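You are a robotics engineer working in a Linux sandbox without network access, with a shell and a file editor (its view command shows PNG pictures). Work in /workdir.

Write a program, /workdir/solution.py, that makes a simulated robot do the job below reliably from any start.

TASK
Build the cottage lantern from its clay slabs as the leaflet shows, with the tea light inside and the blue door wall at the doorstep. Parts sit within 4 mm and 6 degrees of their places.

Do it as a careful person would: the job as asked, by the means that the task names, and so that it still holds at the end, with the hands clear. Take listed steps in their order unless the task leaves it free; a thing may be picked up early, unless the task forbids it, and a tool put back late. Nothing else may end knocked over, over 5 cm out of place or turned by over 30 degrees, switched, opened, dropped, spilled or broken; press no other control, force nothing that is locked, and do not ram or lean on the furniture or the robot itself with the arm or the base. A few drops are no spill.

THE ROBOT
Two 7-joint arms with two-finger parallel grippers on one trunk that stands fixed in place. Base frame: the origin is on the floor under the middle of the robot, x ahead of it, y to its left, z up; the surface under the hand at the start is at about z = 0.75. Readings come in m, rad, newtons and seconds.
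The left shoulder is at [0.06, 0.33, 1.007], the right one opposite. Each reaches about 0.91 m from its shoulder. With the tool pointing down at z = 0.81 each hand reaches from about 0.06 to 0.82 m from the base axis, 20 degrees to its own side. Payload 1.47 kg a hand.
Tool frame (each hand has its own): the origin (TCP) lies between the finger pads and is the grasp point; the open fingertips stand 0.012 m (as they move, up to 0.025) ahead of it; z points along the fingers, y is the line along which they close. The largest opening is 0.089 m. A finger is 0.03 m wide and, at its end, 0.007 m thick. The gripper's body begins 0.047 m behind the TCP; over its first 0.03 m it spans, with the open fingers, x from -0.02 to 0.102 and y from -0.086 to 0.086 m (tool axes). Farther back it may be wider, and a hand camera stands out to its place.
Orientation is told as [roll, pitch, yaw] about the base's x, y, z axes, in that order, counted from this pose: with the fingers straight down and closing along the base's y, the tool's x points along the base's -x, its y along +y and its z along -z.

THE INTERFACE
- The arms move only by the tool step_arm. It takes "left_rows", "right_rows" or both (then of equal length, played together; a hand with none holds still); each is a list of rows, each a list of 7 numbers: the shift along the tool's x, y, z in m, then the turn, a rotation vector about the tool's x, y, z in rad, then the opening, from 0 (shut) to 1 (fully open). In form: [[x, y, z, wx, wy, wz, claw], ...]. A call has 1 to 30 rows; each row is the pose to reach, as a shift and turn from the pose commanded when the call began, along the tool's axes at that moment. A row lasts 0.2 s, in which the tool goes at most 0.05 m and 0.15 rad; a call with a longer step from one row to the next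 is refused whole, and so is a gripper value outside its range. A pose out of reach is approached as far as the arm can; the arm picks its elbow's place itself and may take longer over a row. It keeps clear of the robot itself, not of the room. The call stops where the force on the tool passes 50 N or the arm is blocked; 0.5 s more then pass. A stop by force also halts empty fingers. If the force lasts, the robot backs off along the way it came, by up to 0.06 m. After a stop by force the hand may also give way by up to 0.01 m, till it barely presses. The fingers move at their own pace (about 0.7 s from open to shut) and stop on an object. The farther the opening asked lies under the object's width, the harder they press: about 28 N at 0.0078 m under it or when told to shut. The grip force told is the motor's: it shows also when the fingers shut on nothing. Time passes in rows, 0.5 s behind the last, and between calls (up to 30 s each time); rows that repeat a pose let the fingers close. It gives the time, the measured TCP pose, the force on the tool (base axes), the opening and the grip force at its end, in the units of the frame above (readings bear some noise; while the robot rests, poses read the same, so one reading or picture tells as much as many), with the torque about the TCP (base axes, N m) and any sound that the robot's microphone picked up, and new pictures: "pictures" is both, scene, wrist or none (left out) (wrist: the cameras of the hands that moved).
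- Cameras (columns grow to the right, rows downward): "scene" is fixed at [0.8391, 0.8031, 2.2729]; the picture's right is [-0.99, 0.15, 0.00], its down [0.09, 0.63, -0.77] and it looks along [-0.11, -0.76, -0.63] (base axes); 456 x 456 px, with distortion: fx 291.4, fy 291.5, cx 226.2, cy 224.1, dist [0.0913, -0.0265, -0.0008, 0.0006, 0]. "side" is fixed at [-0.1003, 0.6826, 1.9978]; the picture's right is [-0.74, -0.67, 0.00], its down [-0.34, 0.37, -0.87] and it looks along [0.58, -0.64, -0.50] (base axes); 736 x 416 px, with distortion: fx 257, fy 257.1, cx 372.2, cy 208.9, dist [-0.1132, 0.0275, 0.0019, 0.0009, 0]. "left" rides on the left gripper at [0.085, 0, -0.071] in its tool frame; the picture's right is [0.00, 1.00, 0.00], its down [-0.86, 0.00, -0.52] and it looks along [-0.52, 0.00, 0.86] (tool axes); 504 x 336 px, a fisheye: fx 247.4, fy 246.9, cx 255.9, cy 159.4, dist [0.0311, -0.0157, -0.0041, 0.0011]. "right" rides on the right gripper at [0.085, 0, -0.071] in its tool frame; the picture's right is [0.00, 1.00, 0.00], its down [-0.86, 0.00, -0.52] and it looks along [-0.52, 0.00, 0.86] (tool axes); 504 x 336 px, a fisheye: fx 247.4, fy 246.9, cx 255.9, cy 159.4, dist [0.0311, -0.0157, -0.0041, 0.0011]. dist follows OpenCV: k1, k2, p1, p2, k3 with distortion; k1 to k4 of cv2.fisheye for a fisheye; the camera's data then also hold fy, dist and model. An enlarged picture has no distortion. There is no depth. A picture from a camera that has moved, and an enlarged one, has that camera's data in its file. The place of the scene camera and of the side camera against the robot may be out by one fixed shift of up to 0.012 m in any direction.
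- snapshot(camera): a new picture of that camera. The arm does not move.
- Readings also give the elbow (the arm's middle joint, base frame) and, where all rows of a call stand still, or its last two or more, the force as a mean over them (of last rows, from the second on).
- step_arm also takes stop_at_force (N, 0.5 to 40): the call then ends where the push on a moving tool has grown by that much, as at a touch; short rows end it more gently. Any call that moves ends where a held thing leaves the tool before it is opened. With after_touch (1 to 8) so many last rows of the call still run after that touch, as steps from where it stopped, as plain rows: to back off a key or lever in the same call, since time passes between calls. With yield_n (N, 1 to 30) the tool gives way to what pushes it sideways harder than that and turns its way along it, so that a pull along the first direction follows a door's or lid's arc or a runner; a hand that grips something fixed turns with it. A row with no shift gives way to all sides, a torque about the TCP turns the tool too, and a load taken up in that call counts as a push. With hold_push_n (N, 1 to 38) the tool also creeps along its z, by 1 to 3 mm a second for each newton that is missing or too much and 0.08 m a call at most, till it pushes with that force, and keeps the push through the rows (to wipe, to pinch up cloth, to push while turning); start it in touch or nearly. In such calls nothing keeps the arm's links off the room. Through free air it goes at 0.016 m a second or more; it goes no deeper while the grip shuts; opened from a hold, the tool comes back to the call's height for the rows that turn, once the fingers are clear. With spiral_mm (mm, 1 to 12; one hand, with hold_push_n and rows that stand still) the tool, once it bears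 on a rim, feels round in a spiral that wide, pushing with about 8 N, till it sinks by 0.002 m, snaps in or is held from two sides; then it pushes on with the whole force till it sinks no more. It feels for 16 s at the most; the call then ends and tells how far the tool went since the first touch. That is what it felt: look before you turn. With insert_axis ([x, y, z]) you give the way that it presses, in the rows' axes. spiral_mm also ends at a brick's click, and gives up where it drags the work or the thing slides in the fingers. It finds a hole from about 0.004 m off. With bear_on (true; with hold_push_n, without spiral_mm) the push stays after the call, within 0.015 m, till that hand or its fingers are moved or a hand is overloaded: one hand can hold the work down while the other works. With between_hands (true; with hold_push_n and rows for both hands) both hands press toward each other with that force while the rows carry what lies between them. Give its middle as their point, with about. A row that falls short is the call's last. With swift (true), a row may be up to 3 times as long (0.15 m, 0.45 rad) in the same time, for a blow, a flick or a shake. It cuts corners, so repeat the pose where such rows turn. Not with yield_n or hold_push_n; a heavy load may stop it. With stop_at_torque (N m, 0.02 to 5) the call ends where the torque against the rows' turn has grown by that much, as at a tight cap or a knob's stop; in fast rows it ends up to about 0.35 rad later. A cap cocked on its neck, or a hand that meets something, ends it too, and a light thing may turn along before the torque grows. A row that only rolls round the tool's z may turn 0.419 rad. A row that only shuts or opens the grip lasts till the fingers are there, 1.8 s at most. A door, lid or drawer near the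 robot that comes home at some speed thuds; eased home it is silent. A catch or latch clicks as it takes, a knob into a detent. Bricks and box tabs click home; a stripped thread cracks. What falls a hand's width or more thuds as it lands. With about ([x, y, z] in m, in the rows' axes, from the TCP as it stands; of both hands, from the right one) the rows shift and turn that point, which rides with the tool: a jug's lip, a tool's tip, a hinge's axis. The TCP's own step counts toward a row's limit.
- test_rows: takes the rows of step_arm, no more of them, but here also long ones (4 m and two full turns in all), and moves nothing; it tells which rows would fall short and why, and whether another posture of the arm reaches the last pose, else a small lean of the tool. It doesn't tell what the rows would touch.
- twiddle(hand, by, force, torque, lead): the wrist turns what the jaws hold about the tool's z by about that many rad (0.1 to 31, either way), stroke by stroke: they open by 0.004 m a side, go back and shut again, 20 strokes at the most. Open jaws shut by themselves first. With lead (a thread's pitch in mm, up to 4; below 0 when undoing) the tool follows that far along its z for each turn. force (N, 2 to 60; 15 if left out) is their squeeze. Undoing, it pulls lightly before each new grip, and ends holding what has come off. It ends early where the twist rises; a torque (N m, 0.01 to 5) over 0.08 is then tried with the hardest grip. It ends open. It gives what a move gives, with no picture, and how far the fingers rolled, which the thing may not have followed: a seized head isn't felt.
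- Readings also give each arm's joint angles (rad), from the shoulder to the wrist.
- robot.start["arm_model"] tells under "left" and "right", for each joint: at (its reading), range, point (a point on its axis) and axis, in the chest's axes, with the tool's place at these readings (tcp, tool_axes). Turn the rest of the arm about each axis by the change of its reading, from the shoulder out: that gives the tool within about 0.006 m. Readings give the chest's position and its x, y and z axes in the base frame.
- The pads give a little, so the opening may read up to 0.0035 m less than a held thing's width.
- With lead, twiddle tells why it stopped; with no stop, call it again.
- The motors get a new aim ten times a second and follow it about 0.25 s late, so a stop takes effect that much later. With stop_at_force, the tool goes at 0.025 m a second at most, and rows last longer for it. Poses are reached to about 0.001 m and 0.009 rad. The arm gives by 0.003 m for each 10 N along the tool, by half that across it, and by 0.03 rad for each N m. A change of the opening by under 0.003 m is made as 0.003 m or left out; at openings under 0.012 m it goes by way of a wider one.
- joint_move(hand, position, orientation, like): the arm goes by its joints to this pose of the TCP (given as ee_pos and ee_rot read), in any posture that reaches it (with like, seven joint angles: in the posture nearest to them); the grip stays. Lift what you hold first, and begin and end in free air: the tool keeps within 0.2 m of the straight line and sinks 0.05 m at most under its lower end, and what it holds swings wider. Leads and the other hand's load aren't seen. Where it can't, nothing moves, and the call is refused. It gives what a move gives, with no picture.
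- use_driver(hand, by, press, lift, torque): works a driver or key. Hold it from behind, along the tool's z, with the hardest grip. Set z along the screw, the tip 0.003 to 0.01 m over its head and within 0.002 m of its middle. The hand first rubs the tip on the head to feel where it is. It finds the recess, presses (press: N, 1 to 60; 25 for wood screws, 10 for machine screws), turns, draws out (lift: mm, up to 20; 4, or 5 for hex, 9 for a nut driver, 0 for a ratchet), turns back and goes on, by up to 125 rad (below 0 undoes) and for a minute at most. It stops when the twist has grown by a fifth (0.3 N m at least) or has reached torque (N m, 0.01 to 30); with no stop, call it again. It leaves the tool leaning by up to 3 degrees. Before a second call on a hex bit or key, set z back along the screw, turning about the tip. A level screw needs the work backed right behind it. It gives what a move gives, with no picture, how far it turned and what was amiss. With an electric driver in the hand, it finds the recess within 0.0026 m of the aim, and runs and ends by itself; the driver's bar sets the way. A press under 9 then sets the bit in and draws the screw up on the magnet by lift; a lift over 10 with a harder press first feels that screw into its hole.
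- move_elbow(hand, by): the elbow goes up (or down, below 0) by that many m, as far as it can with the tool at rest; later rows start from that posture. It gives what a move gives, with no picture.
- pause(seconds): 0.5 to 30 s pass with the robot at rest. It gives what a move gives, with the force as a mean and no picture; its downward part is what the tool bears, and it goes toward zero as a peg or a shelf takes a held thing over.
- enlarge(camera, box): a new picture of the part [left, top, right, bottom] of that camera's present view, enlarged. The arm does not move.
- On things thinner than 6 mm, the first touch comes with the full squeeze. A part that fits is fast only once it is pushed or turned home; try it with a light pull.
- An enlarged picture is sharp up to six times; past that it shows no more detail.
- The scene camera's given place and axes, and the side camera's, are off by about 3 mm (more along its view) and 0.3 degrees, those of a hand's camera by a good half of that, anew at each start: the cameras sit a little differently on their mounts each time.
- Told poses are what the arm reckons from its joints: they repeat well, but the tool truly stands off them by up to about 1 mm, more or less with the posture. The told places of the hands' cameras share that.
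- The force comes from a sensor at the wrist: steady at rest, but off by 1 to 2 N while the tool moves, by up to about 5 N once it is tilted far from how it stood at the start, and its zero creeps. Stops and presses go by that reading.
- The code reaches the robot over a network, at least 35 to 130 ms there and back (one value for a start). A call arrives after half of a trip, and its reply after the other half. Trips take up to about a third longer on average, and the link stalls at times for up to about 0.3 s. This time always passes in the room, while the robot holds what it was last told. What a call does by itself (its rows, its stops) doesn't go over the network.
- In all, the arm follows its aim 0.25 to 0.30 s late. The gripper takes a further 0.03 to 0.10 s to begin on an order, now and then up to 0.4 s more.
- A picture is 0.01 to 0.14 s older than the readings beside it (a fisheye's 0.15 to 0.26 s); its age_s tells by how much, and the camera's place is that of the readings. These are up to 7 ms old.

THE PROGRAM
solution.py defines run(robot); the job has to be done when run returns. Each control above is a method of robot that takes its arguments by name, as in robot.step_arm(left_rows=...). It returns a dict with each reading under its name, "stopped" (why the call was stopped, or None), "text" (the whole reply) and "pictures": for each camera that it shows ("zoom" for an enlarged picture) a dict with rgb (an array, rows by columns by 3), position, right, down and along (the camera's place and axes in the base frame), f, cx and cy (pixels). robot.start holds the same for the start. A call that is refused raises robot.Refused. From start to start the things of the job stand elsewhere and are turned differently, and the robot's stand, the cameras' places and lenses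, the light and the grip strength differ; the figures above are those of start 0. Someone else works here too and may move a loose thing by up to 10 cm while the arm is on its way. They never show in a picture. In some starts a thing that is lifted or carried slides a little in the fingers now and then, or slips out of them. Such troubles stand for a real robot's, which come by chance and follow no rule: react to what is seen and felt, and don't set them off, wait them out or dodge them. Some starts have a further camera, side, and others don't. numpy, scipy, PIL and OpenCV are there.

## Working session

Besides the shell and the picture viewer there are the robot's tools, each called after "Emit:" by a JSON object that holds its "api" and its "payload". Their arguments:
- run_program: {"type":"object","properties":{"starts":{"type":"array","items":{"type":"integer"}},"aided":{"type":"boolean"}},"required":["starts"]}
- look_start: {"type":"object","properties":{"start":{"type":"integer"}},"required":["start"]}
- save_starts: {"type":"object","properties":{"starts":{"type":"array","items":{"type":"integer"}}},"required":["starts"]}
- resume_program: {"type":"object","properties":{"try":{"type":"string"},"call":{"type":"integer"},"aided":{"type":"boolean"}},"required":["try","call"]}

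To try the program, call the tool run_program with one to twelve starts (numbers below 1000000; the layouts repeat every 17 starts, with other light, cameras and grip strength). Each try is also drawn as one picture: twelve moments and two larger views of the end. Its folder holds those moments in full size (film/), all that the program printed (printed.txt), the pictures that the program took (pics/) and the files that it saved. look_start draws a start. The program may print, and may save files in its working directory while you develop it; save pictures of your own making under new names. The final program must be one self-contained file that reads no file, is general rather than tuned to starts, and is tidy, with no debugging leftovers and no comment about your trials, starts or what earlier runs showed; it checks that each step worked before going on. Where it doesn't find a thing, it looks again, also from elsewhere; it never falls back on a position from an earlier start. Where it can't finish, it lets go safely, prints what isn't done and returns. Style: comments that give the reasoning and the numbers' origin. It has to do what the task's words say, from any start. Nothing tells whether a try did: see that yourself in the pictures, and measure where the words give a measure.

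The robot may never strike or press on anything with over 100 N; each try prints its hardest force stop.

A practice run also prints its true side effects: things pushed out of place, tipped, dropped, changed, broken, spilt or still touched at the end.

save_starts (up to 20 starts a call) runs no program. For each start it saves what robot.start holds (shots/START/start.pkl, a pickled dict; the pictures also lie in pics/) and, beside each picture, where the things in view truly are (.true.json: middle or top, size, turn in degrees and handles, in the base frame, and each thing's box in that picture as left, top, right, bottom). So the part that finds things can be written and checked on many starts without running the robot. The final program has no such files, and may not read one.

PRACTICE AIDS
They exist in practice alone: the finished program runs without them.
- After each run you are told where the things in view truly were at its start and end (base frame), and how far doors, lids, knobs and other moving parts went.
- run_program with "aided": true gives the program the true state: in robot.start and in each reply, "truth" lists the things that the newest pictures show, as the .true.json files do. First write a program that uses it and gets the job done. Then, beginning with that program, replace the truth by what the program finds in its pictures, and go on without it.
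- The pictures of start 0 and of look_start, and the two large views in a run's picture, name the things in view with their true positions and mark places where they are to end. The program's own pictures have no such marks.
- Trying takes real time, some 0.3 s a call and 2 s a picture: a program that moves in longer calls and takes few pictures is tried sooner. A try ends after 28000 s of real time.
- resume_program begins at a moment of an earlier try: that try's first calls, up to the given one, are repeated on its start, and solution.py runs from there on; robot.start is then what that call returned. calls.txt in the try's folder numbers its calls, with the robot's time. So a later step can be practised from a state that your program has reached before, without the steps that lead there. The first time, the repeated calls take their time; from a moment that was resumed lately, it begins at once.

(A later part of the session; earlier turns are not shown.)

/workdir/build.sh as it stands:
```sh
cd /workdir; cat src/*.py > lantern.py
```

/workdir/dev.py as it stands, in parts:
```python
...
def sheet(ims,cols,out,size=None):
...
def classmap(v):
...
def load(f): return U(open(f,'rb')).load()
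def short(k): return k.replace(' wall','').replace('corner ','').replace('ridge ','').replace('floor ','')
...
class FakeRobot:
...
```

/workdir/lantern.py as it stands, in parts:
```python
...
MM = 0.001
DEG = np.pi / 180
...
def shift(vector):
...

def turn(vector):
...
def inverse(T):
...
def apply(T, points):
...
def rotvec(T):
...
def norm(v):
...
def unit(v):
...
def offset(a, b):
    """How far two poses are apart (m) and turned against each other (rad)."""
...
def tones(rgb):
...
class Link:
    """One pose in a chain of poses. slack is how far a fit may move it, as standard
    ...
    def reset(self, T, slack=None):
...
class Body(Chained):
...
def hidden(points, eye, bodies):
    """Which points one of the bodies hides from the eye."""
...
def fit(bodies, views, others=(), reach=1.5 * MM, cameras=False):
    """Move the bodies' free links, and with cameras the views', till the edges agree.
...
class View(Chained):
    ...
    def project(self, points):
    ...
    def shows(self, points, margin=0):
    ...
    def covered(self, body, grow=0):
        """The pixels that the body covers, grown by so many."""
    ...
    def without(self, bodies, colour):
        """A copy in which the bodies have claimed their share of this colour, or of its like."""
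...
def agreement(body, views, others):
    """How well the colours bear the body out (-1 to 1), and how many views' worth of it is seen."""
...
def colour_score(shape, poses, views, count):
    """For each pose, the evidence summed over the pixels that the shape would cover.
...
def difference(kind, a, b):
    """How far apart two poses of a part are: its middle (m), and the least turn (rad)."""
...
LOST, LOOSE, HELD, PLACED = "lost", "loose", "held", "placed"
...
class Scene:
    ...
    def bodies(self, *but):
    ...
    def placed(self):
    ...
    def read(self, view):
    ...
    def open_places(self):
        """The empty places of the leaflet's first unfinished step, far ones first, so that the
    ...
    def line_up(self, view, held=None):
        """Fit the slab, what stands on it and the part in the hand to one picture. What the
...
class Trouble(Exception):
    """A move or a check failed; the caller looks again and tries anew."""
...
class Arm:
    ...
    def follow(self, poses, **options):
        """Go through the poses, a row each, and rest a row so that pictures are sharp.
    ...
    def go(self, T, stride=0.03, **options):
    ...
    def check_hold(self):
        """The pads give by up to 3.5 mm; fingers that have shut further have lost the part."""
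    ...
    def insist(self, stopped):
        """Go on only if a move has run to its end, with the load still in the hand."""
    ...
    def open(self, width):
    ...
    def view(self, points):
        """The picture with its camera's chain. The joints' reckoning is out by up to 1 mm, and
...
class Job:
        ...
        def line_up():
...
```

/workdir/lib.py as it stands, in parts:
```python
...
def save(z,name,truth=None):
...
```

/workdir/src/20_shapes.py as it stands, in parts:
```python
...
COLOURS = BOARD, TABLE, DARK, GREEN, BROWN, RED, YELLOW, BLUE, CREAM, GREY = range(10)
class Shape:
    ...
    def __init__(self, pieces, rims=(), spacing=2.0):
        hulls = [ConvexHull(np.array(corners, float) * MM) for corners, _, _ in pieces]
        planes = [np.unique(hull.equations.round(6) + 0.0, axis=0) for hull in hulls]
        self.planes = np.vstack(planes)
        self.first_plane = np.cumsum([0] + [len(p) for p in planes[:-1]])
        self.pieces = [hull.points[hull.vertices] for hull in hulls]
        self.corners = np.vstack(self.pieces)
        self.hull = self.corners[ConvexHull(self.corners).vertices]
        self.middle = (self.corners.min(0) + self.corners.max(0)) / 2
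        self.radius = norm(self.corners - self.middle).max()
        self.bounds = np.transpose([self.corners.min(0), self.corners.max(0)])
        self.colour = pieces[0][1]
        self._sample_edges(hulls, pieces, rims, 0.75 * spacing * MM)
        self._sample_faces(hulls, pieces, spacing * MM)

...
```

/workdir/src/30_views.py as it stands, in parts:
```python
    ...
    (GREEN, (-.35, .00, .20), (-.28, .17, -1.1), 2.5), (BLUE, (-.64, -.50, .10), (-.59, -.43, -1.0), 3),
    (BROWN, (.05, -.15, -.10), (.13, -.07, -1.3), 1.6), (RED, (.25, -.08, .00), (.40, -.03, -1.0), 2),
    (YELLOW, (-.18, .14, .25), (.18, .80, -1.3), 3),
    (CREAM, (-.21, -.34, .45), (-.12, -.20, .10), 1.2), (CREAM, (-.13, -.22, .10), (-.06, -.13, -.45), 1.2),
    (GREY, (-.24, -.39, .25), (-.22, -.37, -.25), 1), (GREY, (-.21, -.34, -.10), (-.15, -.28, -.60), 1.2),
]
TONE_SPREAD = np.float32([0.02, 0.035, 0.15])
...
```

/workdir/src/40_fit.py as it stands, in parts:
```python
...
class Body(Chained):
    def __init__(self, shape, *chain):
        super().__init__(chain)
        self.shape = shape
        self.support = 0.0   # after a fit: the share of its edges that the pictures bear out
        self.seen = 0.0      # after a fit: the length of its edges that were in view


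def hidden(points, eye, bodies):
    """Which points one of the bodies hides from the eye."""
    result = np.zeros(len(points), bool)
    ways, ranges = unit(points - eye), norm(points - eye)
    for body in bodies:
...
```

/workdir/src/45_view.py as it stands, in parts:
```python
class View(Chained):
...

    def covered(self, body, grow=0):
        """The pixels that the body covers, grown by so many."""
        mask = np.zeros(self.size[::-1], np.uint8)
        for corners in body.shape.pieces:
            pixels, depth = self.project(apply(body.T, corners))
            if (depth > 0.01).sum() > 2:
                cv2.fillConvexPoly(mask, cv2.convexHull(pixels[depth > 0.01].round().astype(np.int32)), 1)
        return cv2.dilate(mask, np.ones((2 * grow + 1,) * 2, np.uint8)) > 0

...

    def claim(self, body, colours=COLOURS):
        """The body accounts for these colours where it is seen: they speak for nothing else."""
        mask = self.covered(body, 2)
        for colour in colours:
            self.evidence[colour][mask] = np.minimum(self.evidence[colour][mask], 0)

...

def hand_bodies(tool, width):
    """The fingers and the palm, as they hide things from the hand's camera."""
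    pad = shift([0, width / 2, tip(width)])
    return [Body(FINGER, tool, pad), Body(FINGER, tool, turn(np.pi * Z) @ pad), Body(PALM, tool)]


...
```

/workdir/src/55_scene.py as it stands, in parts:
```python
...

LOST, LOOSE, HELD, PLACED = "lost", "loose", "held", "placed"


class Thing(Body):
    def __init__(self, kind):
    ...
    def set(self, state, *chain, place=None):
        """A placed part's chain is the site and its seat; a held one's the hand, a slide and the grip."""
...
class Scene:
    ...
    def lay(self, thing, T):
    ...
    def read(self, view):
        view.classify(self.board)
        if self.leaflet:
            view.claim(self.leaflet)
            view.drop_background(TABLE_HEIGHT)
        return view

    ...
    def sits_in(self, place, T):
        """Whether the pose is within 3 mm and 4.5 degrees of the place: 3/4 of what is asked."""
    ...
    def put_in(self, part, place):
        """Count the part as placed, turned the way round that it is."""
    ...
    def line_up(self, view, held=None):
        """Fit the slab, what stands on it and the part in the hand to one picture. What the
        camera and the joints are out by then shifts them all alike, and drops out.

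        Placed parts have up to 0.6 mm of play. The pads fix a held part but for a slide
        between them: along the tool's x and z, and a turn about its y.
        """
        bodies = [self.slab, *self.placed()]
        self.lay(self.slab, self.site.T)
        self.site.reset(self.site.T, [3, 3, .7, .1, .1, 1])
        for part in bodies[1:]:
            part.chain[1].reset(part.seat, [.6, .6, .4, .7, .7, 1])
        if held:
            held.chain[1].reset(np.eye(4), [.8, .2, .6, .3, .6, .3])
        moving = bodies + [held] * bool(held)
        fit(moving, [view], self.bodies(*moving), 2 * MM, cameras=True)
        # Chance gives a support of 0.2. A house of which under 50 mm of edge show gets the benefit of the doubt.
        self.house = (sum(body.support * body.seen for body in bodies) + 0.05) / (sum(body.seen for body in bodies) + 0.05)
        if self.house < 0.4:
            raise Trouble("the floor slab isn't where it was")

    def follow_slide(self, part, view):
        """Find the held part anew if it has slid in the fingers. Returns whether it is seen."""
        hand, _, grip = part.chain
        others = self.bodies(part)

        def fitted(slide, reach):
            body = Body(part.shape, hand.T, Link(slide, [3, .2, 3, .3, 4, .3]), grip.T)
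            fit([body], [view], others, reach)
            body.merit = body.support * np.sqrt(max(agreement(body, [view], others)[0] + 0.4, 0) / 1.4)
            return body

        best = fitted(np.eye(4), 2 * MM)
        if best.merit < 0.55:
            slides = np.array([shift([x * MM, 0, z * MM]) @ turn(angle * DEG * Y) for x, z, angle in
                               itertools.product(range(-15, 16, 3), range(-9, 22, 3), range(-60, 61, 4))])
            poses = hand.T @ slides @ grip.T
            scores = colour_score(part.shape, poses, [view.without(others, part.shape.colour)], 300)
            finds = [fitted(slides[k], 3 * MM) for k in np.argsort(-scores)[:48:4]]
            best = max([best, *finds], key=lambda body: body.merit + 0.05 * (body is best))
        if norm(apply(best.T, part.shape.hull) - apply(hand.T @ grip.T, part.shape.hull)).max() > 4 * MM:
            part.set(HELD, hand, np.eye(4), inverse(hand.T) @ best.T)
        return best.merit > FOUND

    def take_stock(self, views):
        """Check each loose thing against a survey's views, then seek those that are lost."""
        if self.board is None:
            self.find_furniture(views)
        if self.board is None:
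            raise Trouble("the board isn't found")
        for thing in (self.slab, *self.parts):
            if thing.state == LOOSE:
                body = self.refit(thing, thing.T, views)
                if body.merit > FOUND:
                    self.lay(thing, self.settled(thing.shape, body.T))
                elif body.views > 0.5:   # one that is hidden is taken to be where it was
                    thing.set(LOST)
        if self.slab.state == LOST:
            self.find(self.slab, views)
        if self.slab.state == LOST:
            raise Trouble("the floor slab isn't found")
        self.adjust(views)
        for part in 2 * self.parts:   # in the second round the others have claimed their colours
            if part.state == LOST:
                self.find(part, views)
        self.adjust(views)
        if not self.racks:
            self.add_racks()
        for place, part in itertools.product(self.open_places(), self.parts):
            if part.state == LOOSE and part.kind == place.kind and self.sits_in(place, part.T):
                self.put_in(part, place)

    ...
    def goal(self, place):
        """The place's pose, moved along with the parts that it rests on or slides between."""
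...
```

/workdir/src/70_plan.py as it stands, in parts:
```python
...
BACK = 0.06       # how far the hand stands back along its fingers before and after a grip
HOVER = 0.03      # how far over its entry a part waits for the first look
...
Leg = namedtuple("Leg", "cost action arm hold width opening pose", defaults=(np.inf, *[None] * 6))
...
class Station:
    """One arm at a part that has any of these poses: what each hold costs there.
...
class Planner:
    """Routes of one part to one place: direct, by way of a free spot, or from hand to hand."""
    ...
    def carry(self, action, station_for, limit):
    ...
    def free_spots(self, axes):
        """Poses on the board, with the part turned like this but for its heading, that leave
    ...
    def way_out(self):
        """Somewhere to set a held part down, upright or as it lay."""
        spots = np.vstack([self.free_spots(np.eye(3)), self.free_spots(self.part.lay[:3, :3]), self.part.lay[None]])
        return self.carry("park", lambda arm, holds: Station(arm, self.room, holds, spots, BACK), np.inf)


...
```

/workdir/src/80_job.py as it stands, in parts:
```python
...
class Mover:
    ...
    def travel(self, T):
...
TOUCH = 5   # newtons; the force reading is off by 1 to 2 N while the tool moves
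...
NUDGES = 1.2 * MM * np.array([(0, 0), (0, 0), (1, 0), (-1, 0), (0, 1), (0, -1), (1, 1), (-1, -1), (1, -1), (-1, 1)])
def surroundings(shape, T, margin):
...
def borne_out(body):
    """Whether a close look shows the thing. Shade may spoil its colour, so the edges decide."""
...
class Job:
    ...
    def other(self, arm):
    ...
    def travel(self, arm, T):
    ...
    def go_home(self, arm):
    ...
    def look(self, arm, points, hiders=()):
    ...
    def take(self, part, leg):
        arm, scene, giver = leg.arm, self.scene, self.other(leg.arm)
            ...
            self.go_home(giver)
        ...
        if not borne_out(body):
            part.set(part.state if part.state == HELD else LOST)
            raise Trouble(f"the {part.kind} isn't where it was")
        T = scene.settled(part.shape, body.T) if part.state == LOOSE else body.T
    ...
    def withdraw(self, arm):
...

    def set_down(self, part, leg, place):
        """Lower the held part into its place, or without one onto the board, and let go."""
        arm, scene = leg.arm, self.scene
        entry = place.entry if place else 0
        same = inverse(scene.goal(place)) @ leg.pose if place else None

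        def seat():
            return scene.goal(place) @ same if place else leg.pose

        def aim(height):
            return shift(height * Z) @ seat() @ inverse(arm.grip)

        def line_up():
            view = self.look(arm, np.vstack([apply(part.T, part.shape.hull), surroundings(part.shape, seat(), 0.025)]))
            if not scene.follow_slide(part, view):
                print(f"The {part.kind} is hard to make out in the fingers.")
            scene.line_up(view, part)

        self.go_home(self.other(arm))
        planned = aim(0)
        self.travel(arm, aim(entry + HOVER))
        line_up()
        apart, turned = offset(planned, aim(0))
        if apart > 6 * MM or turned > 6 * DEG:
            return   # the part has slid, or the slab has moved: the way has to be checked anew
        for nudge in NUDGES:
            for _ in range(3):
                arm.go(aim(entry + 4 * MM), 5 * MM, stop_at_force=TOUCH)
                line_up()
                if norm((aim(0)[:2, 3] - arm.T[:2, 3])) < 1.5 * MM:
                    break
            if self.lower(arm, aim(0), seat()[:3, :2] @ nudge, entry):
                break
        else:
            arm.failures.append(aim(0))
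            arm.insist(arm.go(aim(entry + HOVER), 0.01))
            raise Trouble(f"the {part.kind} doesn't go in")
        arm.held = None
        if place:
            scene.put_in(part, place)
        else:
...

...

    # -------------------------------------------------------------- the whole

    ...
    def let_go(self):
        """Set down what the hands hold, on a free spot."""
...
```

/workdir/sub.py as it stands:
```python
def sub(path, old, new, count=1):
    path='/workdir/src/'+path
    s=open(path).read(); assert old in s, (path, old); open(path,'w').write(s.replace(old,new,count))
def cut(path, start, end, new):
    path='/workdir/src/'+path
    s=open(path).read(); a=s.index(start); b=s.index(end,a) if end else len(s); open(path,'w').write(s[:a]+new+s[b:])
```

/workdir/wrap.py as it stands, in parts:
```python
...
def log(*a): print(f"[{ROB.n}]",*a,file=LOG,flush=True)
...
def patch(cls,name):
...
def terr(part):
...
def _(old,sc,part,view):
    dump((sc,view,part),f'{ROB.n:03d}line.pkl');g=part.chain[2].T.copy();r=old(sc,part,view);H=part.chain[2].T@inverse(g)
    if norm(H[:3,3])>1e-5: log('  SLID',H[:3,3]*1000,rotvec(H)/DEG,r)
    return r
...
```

View /workdir/v/a.png

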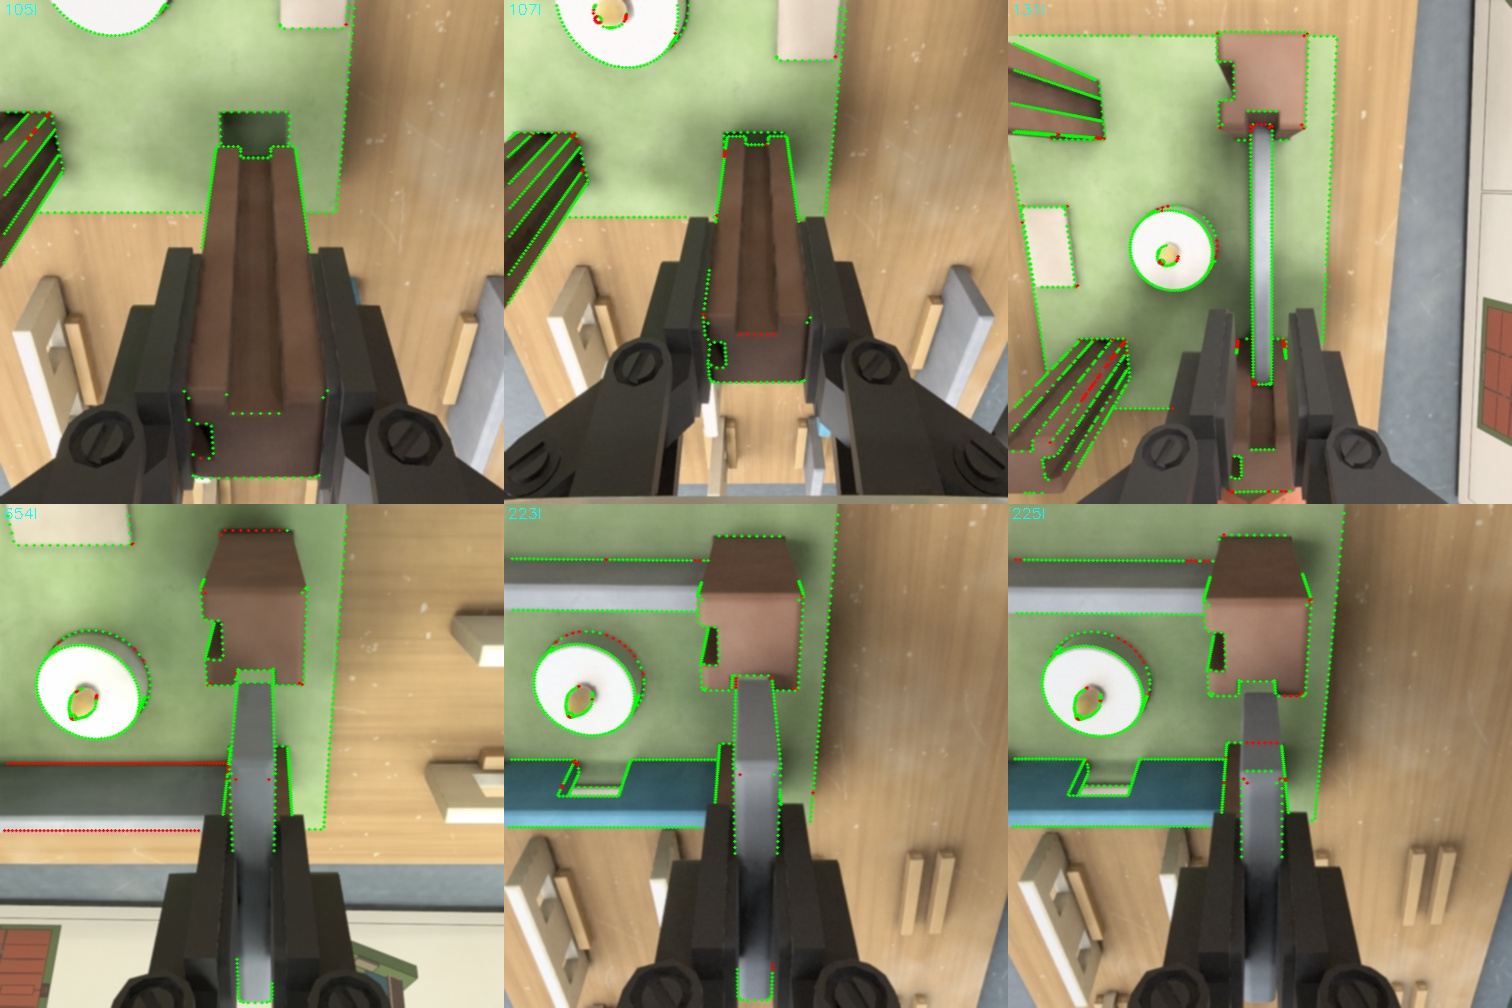

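```bash
cd /workdir && cat > t20.py <<'E'
from dev import *
rows=[]
def collect(v,bodies,allb,k):
    t=tones(v.smooth)-v.wood;eye=v.T[:3,3]
    for b in bodies:
        sh,T=b.shape,b.T;idx=np.arange(min(600,len(sh.points)))
        P=apply(T,sh.points[idx]);Nn=sh.normals[idx]@T[:3,:3].T
        ok=((Nn*unit(eye-P)).sum(1)>.2)&v.shows(P,5)
        P,Nn,idx=P[ok],Nn[ok],idx[ok]
        if not len(P): continue
        ok=np.ones(len(P),bool)
        for d in (0*X,X,-X,Y,-Y): ok&=~hidden(P+.3*MM*Nn,eye+d*.004,[*allb,*v.hiders])
        u=v.project(P[ok])[0].round().astype(int);c=sh.colours[idx[ok]]
        inner=cv2.erode(np.uint8(v.covered(b)),np.ones((7,7),np.uint8))[u[:,1],u[:,0]]>0
        u,c=u[inner],c[inner]
        rows.append(np.c_[c,t[u[:,1],u[:,0]],np.full(len(c),k),v.evidence[c,u[:,1],u[:,0]],np.full(len(c),b.state==HELD)])
for run,lim in (('013_start0',999),('018_start1',648),('018_start2',222),('018_start3',131),('018_start6',999)):
    last=None
    for f in sorted(glob.glob(f'runs/{run}/*line.pkl')):
        if int(f[-11:-8])>lim: continue
        sc,v,p=load(f);p=p if isinstance(p,Thing) else None
        key=(len(sc.placed()),p is None)
        if key==last: continue
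        last=key;sc.read(v)
        try: sc.line_up(v,p)
        except Trouble: continue
        collect(v,[b for b in [sc.slab,*sc.placed()]+[p]*(p is not None) if b.support>.6],sc.bodies(),int(run[9:]))
np.save('v/tones.npy',np.vstack(rows))
E
python3 t20.py; python3 - <<'E'
from dev import *
R=np.load('v/tones.npy')
for c,n in zip(range(3,10),'GREEN BROWN RED YELLOW BLUE CREAM GREY'.split()):
    r=R[R[:,0]==c]
    print(n,len(r),'evid',r[:,5].mean().round(2),[r[r[:,4]==k,5].mean().round(2) for k in (0,1,2,3,6) if (r[:,4]==k).any()])
    if n in('GREY','CREAM','BROWN','YELLOW'):
        for lo in np.arange(-1.5,.8,.3):
            q=r[(r[:,3]>lo)&(r[:,3]<lo+.3)]
            if len(q)>60: print('   b',round(lo+.15,2),len(q),'rg',np.percentile(q[:,1],[10,50,90]),'gb',np.percentile(q[:,2],[10,50,90]),'ev',q[:,5].mean().round(2))
E
```

```text
GREEN 8553 evid 0.94 [np.float64(0.94), np.float64(0.95), np.float64(0.95), np.float64(0.95), np.float64(0.94)]
BROWN 16127 evid 0.62 [np.float64(0.65), np.float64(0.6), np.float64(0.5), np.float64(0.6), np.float64(0.66)]
   b -1.35 2154 rg [-0.05  0.04  0.09] gb [-0.21 -0.11 -0.04] ev 0.28
   b -1.05 4609 rg [-0.01  0.06  0.12] gb [-0.19 -0.11 -0.05] ev 0.58
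   b -0.75 4042 rg [0.02 0.07 0.11] gb [-0.19 -0.14 -0.09] ev 0.81
   b -0.45 2538 rg [0.05 0.08 0.1 ] gb [-0.19 -0.16 -0.13] ev 0.93
   b -0.15 1364 rg [0.03 0.05 0.08] gb [-0.2  -0.17 -0.15] ev 0.91
   b 0.15 96 rg [0.01 0.02 0.04] gb [-0.23 -0.2  -0.17] ev 0.68
RED 4937 evid 0.85 [np.float64(0.95), np.float64(0.74)]
YELLOW 1986 evid 0.35 [np.float64(0.47), np.float64(0.06), np.float64(0.06), np.float64(0.07), np.float64(0.42)]
   b -0.75 120 rg [-0.    0.05  0.11] gb [0.12 0.43 0.61] ev 0.7
   b -0.45 276 rg [-0.08  0.01  0.09] gb [-0.06  0.32  0.62] ev 0.41
   b -0.15 752 rg [-0.1  -0.05  0.02] gb [-0.09  0.13  0.51] ev 0.31
   b 0.15 639 rg [-0.14 -0.08 -0.04] gb [-0.14  0.06  0.37] ev 0.26
BLUE 2409 evid 0.92 [np.float64(0.91), np.float64(0.92), np.float64(0.92)]
CREAM 18675 evid 0.48 [np.float64(0.52), np.float64(0.43), np.float64(0.45), np.float64(0.46), np.float64(0.46)]
   b -1.05 156 rg [-0.35 -0.3  -0.14] gb [-0.22 -0.12 -0.05] ev -0.49
   b -0.75 831 rg [-0.34 -0.3  -0.14] gb [-0.22 -0.13  0.  ] ev -0.39
   b -0.45 2417 rg [-0.29 -0.17 -0.1 ] gb [-0.23 -0.14 -0.07] ev 0.04
   b -0.15 4017 rg [-0.27 -0.17 -0.13] gb [-0.27 -0.17 -0.12] ev 0.24
   b 0.15 3499 rg [-0.23 -0.19 -0.16] gb [-0.33 -0.28 -0.22] ev 0.64
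   b 0.45 7703 rg [-0.23 -0.21 -0.19] gb [-0.37 -0.34 -0.31] ev 0.79
GREY 6629 evid -0.34 [np.float64(-0.35), np.float64(0.24), np.float64(0.47), np.float64(0.5), np.float64(-0.42)]
   b -1.35 656 rg [-0.35 -0.31 -0.25] gb [-0.36 -0.23 -0.15] ev -0.83
   b -1.05 1908 rg [-0.34 -0.31 -0.27] gb [-0.35 -0.25 -0.19] ev -0.84
   b -0.75 1576 rg [-0.32 -0.29 -0.24] gb [-0.38 -0.3  -0.25] ev -0.82
   b -0.45 825 rg [-0.3  -0.26 -0.22] gb [-0.41 -0.38 -0.32] ev 0.19
   b -0.15 870 rg [-0.28 -0.26 -0.23] gb [-0.42 -0.4  -0.35] ev 0.76
   b 0.15 569 rg [-0.26 -0.25 -0.24] gb [-0.41 -0.4  -0.38] ev 0.9
```

```bash
cd /workdir && python3 - <<'E'
from sub import *
sub('30_views.py','''(BROWN, (.05, -.15, -.10), (.13, -.07, -1.3), 1.6)''','''(BROWN, (.06, -.16, -.10), (.08, -.09, -1.4), 1.8)''')
sub('30_views.py','''    (GREY, (-.24, -.39, .25), (-.22, -.37, -.25), 1), (GREY, (-.21, -.34, -.10), (-.15, -.28, -.60), 1.2),
''','''    (GREY, (-.25, -.40, .25), (-.24, -.38, -.40), 1.1), (GREY, (-.21, -.34, -.10), (-.15, -.28, -.60), 1.2),
    # In the house's shade the light comes from the green slab.
    (GREY, (-.28, -.34, -.55), (-.31, -.23, -1.3), 1.4), (CREAM, (-.17, -.18, -.10), (-.30, -.13, -.75), 1.4),
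''')
cut('55_scene.py','    def follow_slide','    def take_stock','''    def follow_slide(self, part, view):
        """Find the held part anew if it has slid in the fingers.

        A wall shows the camera little but its edge, so a wrong pose may fit nearly as well as
        the true one. Merit is therefore counted in length of edge that the picture bears out,
        with 8 mm^2 of the part's colour worth 1 mm. A slide has to gain 10 mm, and a further
        one for each degree and for each millimetre that it doesn't go the way of gravity.
        """
        hand, _, grip = part.chain
        others = self.bodies(part)
        alone = view.without(others, part.shape.colour)
        fall = -hand.T[2, :3] * [1, 0, 1]
        pixel = (view.project(apply(part.T, part.shape.middle))[1] / view.f) ** 2

        def fitted(slide, slack):
            body = Body(part.shape, hand.T, Link(slide, slack), grip.T)
            fit([body], [view], others, 1.5 * MM)
            slide = body.chain[1].T
            aside = slide[:3, 3] - max(slide[:3, 3] @ fall, 0) * fall
            body.merit = (body.seen * (body.support - 0.5) - norm(aside) - norm(rotvec(slide)) / DEG * MM
                          + alone.evidence[part.shape.colour][view.covered(body)].sum() * pixel / (8 * MM))
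            return body

        stayed = fitted(np.eye(4), GRIP_SLACK)
        slides = [shift(drop * MM * fall) @ turn(angle * DEG * Y) for drop in (3, 6, 10) for angle in (-5, 0, 5)]
        if stayed.support < 0.7:
            grid = np.array([shift([x * MM, 0, z * MM]) @ turn(angle * DEG * Y) for x, z, angle in
                             itertools.product(range(-15, 16, 3), range(-9, 22, 3), range(-60, 61, 4))])
            slides += [*grid[np.argsort(-colour_score(part.shape, hand.T @ grid @ grip.T, [alone], 600))[:36:3]]]
        best = max((fitted(slide, [2, .2, 2, .3, 3, .3]) for slide in slides), key=lambda body: body.merit)
        self.gain = best.merit - stayed.merit, stayed.support
        if best.merit > stayed.merit + 10 * MM:
            part.set(HELD, hand, np.eye(4), inverse(hand.T) @ best.T)

''')
sub('55_scene.py','held.chain[1].reset(np.eye(4), [.8, .2, .6, .3, .6, .3])','held.chain[1].reset(np.eye(4), GRIP_SLACK)')
sub('55_scene.py','''        Placed parts have up to 0.6 mm of play. The pads fix a held part but for a slide
        between them: along the tool's x and z, and a turn about its y.
''','''        Placed parts have up to 0.6 mm of play.
''')
sub('55_scene.py','''LOST, LOOSE, HELD, PLACED = "lost", "loose", "held", "placed"
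''','''LOST, LOOSE, HELD, PLACED = "lost", "loose", "held", "placed"
# The pads fix a held part but for a slide between them: along the tool's x and z, and about its y.
GRIP_SLACK = [.8, .2, .6, .3, .6, .3]
''')
sub('80_job.py','''            if not scene.follow_slide(part, view):
                print(f"The {part.kind} is hard to make out in the fingers.")
''','''            scene.follow_slide(part, view)
''')
E
sh build.sh; cat > t21.py <<'E'
from dev import *
g=np.random.default_rng(int(sys.argv[1]));res=[]
files=[]
for run,lim in (('013_start0',999),('018_start1',651),('018_start2',224),('018_start3',131),('018_start6',999)):
    last=None;c=0
    for f in sorted(glob.glob(f'runs/{run}/*line.pkl')):
        if int(f[-11:-8])>lim: continue
        files.append(f)
last=None;c=0;t0=time.time()
for f in files:
    sc,v,p=load(f)
    if not isinstance(p,Thing): last=None;continue
    c=c+1 if last==p.kind else 0;last=p.kind
    if c>2 or (c+int(sys.argv[1]))%2: continue
    sc.read(v);h,_,gr=p.chain;G=gr.T.copy()
    sc.follow_slide(p,v);g0=sc.gain;fired=norm((p.chain[2].T-G)[:3,3])>1e-6
    name=f[9:15]+f[-12:-8]+' '+short(p.kind)
    if fired or g0[0]>.005: print(name,'FIRED' if fired else 'near',round(g0[0]*1000),round(g0[1],2),(p.chain[2].T@inverse(G))[:3,3]*1000,(rotvec(p.chain[2].T@inverse(G))/DEG)[1].round(1))
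    sc.line_up(v,p);true=p.T.copy();G=inverse(h.T)@true
    fall=-h.T[2,:3]*[1,0,1];d=g.uniform(3,10);a=g.normal()*4
    p.set(HELD,h,np.eye(4),inverse(shift(d*MM*fall)@turn(a*DEG*Y))@G)
    sc.follow_slide(p,v);sc.line_up(v,p);e=apply(p.T,p.shape.hull)-apply(true,p.shape.hull)
    low=apply(true,p.shape.hull)[:,2]<apply(true,p.shape.hull)[:,2].min()+.003
    lat=norm(e[low,:2]).max()*1000;z=np.abs(e[low,2]).max()*1000;res.append((lat,z))
    if lat>1.2 or z>2.5: print(name,f'slide {d:.0f} {a:.0f}d gain {sc.gain[0]*1000:.0f} s{sc.gain[1]:.2f} lat {lat:.1f} z {z:.1f}')
print(len(res),np.median(res,0),time.time()-t0)
E
export OMP_NUM_THREADS=1; python3 t21.py 0 > v/o0.txt & python3 t21.py 1 > v/o1.txt; wait; cat v/o0.txt v/o1.txt
```

```text
start0/273 window slide 8 -1d gain 36 s0.62 lat 1.1 z 3.2
start0/277 window slide 4 2d gain 9 s0.88 lat 0.5 z 5.7
start0/404 beam FIRED 29 0.72 [-0.8  -0.05  3.55] 2.3
start1/033 tea light near 9 0.68 [ 0. -0.  0.] 0.0
start1/298 post FIRED 45 0.7 [-0.02  0.   -3.69] -0.1
start1/570 post FIRED 55 0.66 [0.44 0.11 3.12] 0.4
start1/575 post FIRED 42 0.68 [0.74 0.05 2.96] 0.3
start1/575 post slide 6 -9d gain 127 s0.20 lat 3.8 z 1.3
start1/650 long grey FIRED 11 0.75 [-2.25  0.05  1.1 ] -1.5
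start1/650 long grey slide 10 4d gain 32 s0.76 lat 1.0 z 2.6
start2/073 post near 9 0.91 [0. 0. 0.] 0.0
start2/077 post near 6 0.91 [0. 0. 0.] 0.0
start2/221 short grey slide 6 -6d gain 36 s0.64 lat 1.6 z 2.4
start3/105 post FIRED 24 0.76 [0.29 0.1  1.75] 0.2
start3/124 long grey near 6 0.81 [-0.  0.  0.] 0.0
start3/124 long grey slide 8 1d gain 58 s0.46 lat 0.1 z 3.6
start6/564 short grey slide 7 -9d gain 24 s0.64 lat 1.3 z 3.3
start6/771 window slide 10 -0d gain 77 s0.56 lat 0.5 z 2.7
start6/857 beam FIRED 17 0.77 [ 0.35 -0.14  1.01] -0.6
start6/861 beam FIRED 13 0.75 [ 0.34 -0.12  1.15] -0.8
start6/975 chimney pot near 6 0.79 [ 0. -0. -0.] 0.0
94 [0.29 0.47] 93.13358879089355
start0/106 post near 6 0.7 [0. 0. 0.] 0.0
start0/275 window slide 4 -1d gain 15 s0.84 lat 0.2 z 2.6
start1/035 tea light near 8 0.65 [ 0. -0.  0.] 0.0
start1/572 post FIRED 46 0.67 [0.73 0.05 2.96] 0.2
start2/123 post slide 6 -1d gain 110 s0.46 lat 1.9 z 3.2
start3/090 post near 9 0.79 [0. 0. 0.] 0.0
start3/107 post FIRED 98 0.51 [0.24 0.12 4.77] 0.3
start6/811 gable slide 7 3d gain 22 s0.76 lat 4.5 z 2.1
start6/828 gable slide 5 2d gain 5 s0.86 lat 0.3 z 5.2
start6/859 beam FIRED 26 0.78 [ 0.06 -0.17  1.52] -0.7
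start6/973 chimney pot near 6 0.79 [ 0. -0. -0.] 0.0
58 [0.28 0.46] 56.9743230342865
```

```bash
cd /workdir && python3 - <<'E'
from sub import *
sub('55_scene.py','A slide has to gain 10 mm, and a further','A slide has to gain 15 mm, and a further')
sub('55_scene.py','stayed.merit + 10 * MM','stayed.merit + 15 * MM')
sub('55_scene.py','body.merit = (body.seen * (body.support - 0.5) - norm(aside)','body.merit = (body.proof - norm(aside)')
sub('40_fit.py','''        self.seen = 0.0      # after a fit: the length of its edges that were in view
''','''        self.seen = 0.0      # after a fit: the length of its edges that were in view

    @property
    def proof(self):
        """Half of: the length of edge that the pictures bear out, less the length that they don't."""
        return self.seen * (self.support - 0.5)
''')
cut('80_job.py','    def set_down(self','    # -------------------------------------------------------------- the whole','''    def set_down(self, part, leg, place):
        """Lower the held part into its place, or without one onto the board, and let go."""
        arm, scene = leg.arm, self.scene
        entry = place.entry if place else 0
        same = inverse(scene.goal(place)) @ leg.pose if place else None

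        def seat():
            return scene.goal(place) @ same if place else leg.pose

        def aim(height):
            return shift(height * Z) @ seat() @ inverse(arm.grip)

        def as_planned():
            """Look, and tell whether the part and the house are still about as the plan has them."""
            view = self.look(arm, np.vstack([apply(part.T, part.shape.hull), surroundings(part.shape, seat(), 0.025)]))
            scene.follow_slide(part, view)
            scene.line_up(view, part)
            apart, turned = offset(planned, aim(0))
            return apart < 8 * MM and turned < 6 * DEG

        self.go_home(self.other(arm))
        planned = aim(0)
        self.travel(arm, aim(entry + HOVER))
        if not as_planned():
            return
        for nudge in NUDGES:
            for _ in range(3):
                arm.go(aim(entry + 4 * MM), 5 * MM, stop_at_force=TOUCH)
                arm.check_hold()
                if not as_planned():
                    return arm.insist(arm.go(shift(HOVER * Z) @ arm.aim, 0.01))
                if norm((aim(0) - arm.T)[:2, 3]) < 1.5 * MM:
                    break
            if self.lower(arm, aim(0), seat()[:3, :2] @ nudge, entry):
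                break
        else:
            arm.failures.append(aim(0))
            arm.insist(arm.go(aim(entry + HOVER), 0.01))
            if place:
                self.let_go()   # a new grip, from level ground, is better known than this one
            raise Trouble(f"the {part.kind} doesn't go down")
        arm.held = None
        if place:
            scene.put_in(part, place)
        else:
            scene.lay(part, leg.pose)
        arm.open(leg.opening)
        self.withdraw(arm)
        if place:
            self.check_seat(arm, part)

    def lower(self, arm, seated, nudge, entry):
        """Go down toward the tool's pose seated, till the part bears on something. Returns
        whether that is its seat: it is, if the part is well past its entry and no higher than
        an unseen slide in the fingers explains."""
        for _ in range(4):
            heights = [arm.aim[2, 3] - seated[2, 3]]
            while heights[-1] > -4 * MM:
                # Slowly wherever a touch is to be expected: the arm stops 0.3 s late.
                heights.append(heights[-1] - (4 * MM if 8 * MM < heights[-1] < entry - 5 * MM else 1.5 * MM))
            arm.follow([shift(height * Z + nudge) @ seated for height in heights], stop_at_force=TOUCH)
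            arm.check_hold()
            height = arm.T[2, 3] - seated[2, 3]
            if height < np.clip(entry / 2, 4 * MM, 8 * MM):
                return True
            if height > entry - 3 * MM:
                break
        return False

    def check_seat(self, arm, part):
        """Look whether the part is in its place. If it clearly fits better higher up or
        askew, it counts as loose again."""
        scene, place = self.scene, part.place
        view = self.look(arm, surroundings(part.shape, part.T, 0.03))
        scene.line_up(view)
        finds = [scene.fitted(part, shift(share * place.entry * Z) @ part.T, [view], 3 * MM) for share in (0, 0.5, 1)]
        best = max(finds, key=lambda body: body.proof)
        if not borne_out(best):
            part.set(LOST, part.T)
            raise Trouble(f"the {part.kind} hasn't stayed in its place")
        if best.proof > part.proof + 15 * MM and not scene.sits_in(place, best.T):
            scene.lay(part, best.T)

''')
sub('80_job.py','''            part.set(part.state if part.state == HELD else LOST)
            raise''','''            self.let_go() if part.state == HELD else part.set(LOST)
            raise''')
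sub('70_plan.py','''        """Somewhere to set a held part down, upright or as it lay."""
        spots = np.vstack([self.free_spots(np.eye(3)), self.free_spots(self.part.lay[:3, :3]), self.part.lay[None]])
        return self.carry("park", lambda arm, holds: Station(arm, self.room, holds, spots, BACK), np.inf)
''','''        """Somewhere to set a held part down: upright, else as it lay, else as it hangs."""
        for T in (np.eye(4), self.part.lay, self.part.T):
            spots = self.free_spots(T[:3, :3])
            if len(spots):
                leg = self.carry("park", lambda arm, holds: Station(arm, self.room, holds, spots, BACK), np.inf)
                if leg.action:
                    return leg
        return Leg()
''')
s=open('wrap.py').read()
s=s.replace("log('  SLID',H[:3,3]*1000,rotvec(H)/DEG,r)","log('  SLID',short(part.kind),(H[:3,3]*1000).round(1),(rotvec(H)/DEG)[1].round(1),'gain',round(sc.gain[0]*1000))")
s+='''
@patch(Job,'check_seat')
def _(old,job,arm,part):
    place=part.place
    try: old(job,arm,part)
    finally: log(f"  check {short(part.kind)} s{part.support:.2f}/{part.seen*1000:.0f} {part.state}",terr(part))
'''
open('wrap.py','w').write(s)
E
sh build.sh; cat > t22.py <<'E'
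from dev import *
sc,vs=load('runs/018_start3/156stock.pkl')
for v in vs: sc.read(v)
sc.take_stock(vs);print([(short(p.kind),p.state) for p in sc.parts if 'grey' in p.kind])
sc=load('runs/018_start1/731noleg.pkl');R=FakeRobot(1);arms=[Arm(R,s) for s in('right','left')]
p=[p for p in sc.parts if p.state==HELD][0];a=arms[1];a.hand=p.chain[0];a.held=p;a.pinch=.008
print(a.grip[:3,3]*1000,rotvec(a.grip)/DEG);l=Planner(sc,arms,p,sc.steps[0][0]).way_out();print(l.action,l.cost)
E
python3 t22.py
```

```text
[('long grey', 'lost'), ('short grey', 'loose'), ('short grey', 'loose')]
[-18.7    1.23  13.43] [-172.99    2.28  -47.39]
park 0.26999558800571055
```

```bash
cd /workdir && cat > t22.py <<'E'
from dev import *
sc,vs=load('runs/018_start3/156stock.pkl')
for v in vs: sc.read(v)
sc.take_stock(vs)
p=[p for p in sc.parts if p.kind=='long grey wall'][0];pl=[x for x in sc.open_places() if x.kind==p.kind][0]
ww=[v.without(sc.bodies(p),GREY) for v in vs]
for V in (vs,ww):
    b=sc.fitted(p,sc.goal(pl),V,3*MM);print(b.support,b.colour,b.views,b.weight,b.merit,difference(p.kind,b.T,sc.goal(pl)))
print([(round(agreement(b,[v],sc.bodies())[0],2),round(agreement(b,[v],sc.bodies())[1],2)) for v in vs])
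ims=[]
for v in (vs[1],vs[2],vs[4],vs[7]):
    u=v.project(b.T[:3,3])[0].astype(int);x,y=np.clip(u-80,0,340)
    ims+=[cv2.resize(i[y:y+160,x:x+160],None,fx=2,fy=2) for i in (v.smooth[...,::-1].astype('u1'),classmap(v))]
sheet(ims,4,'v/a.png')
E
python3 t22.py
```

```text
0.5793010826021763 0.6717245185672582 3.0176734059196533 0.7904482874937582 0.37529554006444377 (np.float64(0.00172358569710216), np.float64(0.029641808651039363))
0.6665184308734022 -0.06976095846078412 3.5066683603845643 0.8142415591228473 0.0 (np.float64(0.002078404430510184), np.float64(0.08592198919855588))
[(np.float64(0.19), np.float64(0.1)), (np.float64(0.58), np.float64(1.14)), (np.float64(0.52), np.float64(0.72)), (np.float64(0.44), np.float64(0.38)), (np.float64(0.57), np.float64(1.11)), (np.float64(0.0), np.float64(0.0)), (np.float64(0.0), np.float64(0.0)), (np.float64(-0.01), np.float64(0.05))]
```

View /workdir/v/a.png

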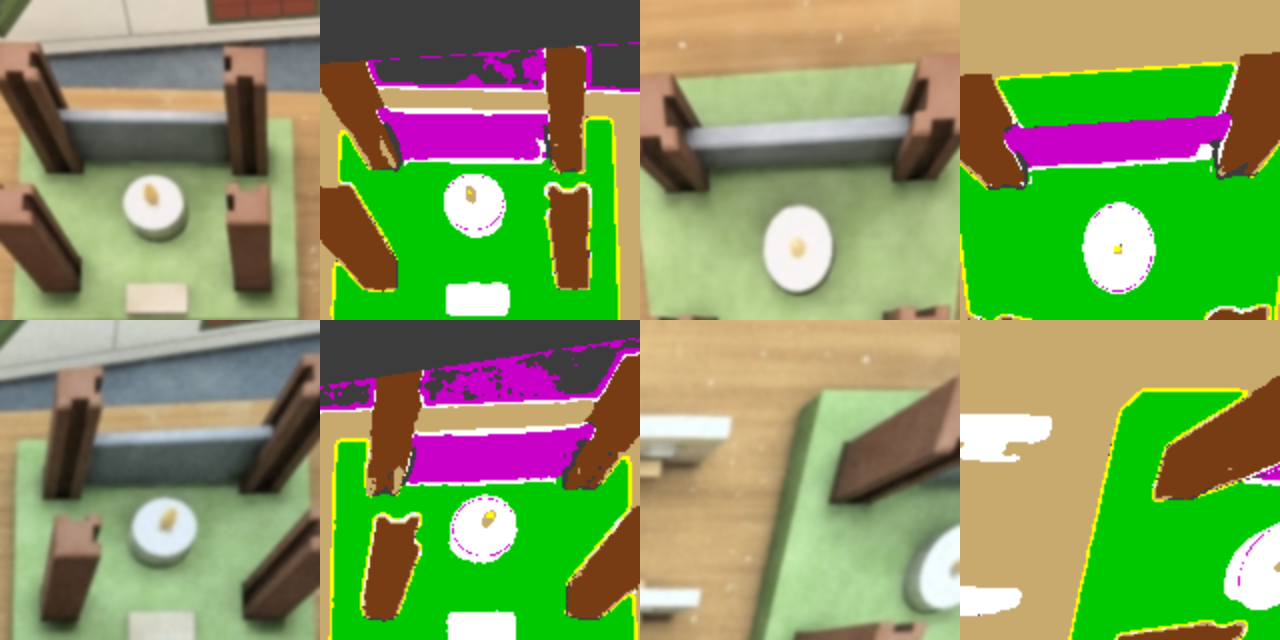

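```bash
cd /workdir && grep -n 'pieces\|claim(' src/*.py | grep -v '20_shapes' ; python3 - <<'E'
from sub import *
sub('20_shapes.py','''        self.pieces = [hull.points[hull.vertices] for hull in hulls]
        self.corners = np.vstack(self.pieces)
''','''        self.pieces = [(hull.points[hull.vertices], colour) for hull, (_, colour, _) in zip(hulls, pieces)]
        self.corners = np.vstack([corners for corners, _ in self.pieces])
''')
sub('45_view.py','''    def covered(self, body, grow=0):
        """The pixels that the body covers, grown by so many."""
        mask = np.zeros(self.size[::-1], np.uint8)
        for corners in body.shape.pieces:
            pixels, depth = self.project(apply(body.T, corners))
            if (depth > 0.01).sum() > 2:
''','''    def covered(self, body, grow=0, colours=COLOURS):
        """The pixels that the body's pieces of these colours cover, grown by so many."""
        mask = np.zeros(self.size[::-1], np.uint8)
        for corners, colour in body.shape.pieces:
            pixels, depth = self.project(apply(body.T, corners))
            if colour in colours and (depth > 0.01).sum() > 2:
''')
cut('45_view.py','    def claim(self','def hand_bodies','''    def claim(self, mask, colours=COLOURS):
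        """Something accounts for these colours in the mask: there they speak for nothing else."""
        for colour in colours:
            self.evidence[colour][mask] = np.minimum(self.evidence[colour][mask], 0)

    def without(self, bodies, colour):
        """A copy in which the bodies have claimed their share of this colour, or of its like."""
        view = copy.copy(self)
        view.evidence = self.evidence.copy()
        alike = next((pair for pair in ((CREAM, GREY), (RED, BROWN)) if colour in pair), [colour])
        for body in bodies:
            if np.isin(body.shape.colours, alike).any():
                view.claim(view.covered(body, 2, alike), [colour])
        return view


''')
sub('55_scene.py','view.claim(self.leaflet)','view.claim(view.covered(self.leaflet, 2))')
E
sh build.sh; python3 - <<'E'
from dev import *
sc,vs=load('runs/018_start3/156stock.pkl')
for v in vs: sc.read(v)
sc.take_stock(vs);print([(short(p.kind),p.state) for p in sc.parts if 'grey' in p.kind])
E
sed -i 's/gain.*>.005/XX/' /dev/null; export OMP_NUM_THREADS=1; python3 t21.py 0 > v/o0.txt & python3 t21.py 1 > v/o1.txt; wait; cat v/o0.txt v/o1.txt | grep -v near
```

```text
src/45_view.py:36:        for corners in body.shape.pieces:
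src/45_view.py:71:    def claim(self, body, colours=COLOURS):
src/45_view.py:84:                view.claim(body, [colour])
src/55_scene.py:140:            view.claim(self.leaflet)
[('long grey', 'placed'), ('short grey', 'loose'), ('short grey', 'loose')]
start0/193 short grey slide 3 5d gain 15 s0.80 lat 1.6 z 5.7
start0/273 window slide 8 -1d gain 35 s0.62 lat 1.1 z 3.2
start0/277 window slide 4 2d gain 8 s0.88 lat 0.5 z 5.7
start0/404 beam FIRED 29 0.72 [-0.8  -0.05  3.55] 2.3
start1/298 post FIRED 45 0.7 [-0.02  0.   -3.69] -0.1
start1/570 post FIRED 55 0.66 [0.44 0.11 3.12] 0.4
start1/575 post FIRED 42 0.68 [0.74 0.05 2.96] 0.3
start1/575 post slide 6 -9d gain 127 s0.20 lat 3.8 z 1.3
start1/650 long grey slide 10 4d gain 69 s0.58 lat 2.6 z 1.8
start2/221 short grey slide 6 -6d gain 36 s0.64 lat 1.6 z 2.4
start3/105 post FIRED 24 0.76 [0.29 0.1  1.75] 0.2
start3/124 long grey slide 8 1d gain 58 s0.46 lat 0.1 z 3.6
start6/564 short grey slide 7 -9d gain 24 s0.64 lat 1.3 z 3.3
start6/746 window slide 3 -3d gain 13 s0.83 lat 1.4 z 5.9
start6/750 window slide 4 -1d gain 11 s0.86 lat 0.8 z 4.6
start6/771 window slide 10 -0d gain 76 s0.56 lat 0.5 z 2.7
start6/857 beam FIRED 17 0.77 [ 0.35 -0.14  1.01] -0.6
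94 [0.3  0.49] 79.56571817398071
start0/275 window slide 4 -1d gain 14 s0.84 lat 0.5 z 5.3
start1/572 post FIRED 46 0.67 [0.73 0.05 2.96] 0.2
start2/123 post slide 6 -1d gain 110 s0.46 lat 1.9 z 3.2
start3/107 post FIRED 98 0.51 [0.24 0.12 4.77] 0.3
start6/566 short grey slide 4 1d gain 14 s0.80 lat 0.1 z 3.1
start6/654 short grey slide 3 -1d gain 14 s0.81 lat 1.6 z 3.6
start6/811 gable slide 7 3d gain 23 s0.76 lat 4.5 z 2.1
start6/828 gable slide 5 2d gain 4 s0.86 lat 0.3 z 5.2
start6/859 beam FIRED 26 0.78 [ 0.06 -0.17  1.52] -0.7
58 [0.29 0.47] 52.7268853187561sed: couldn't edit /dev/null: not a regular file
```

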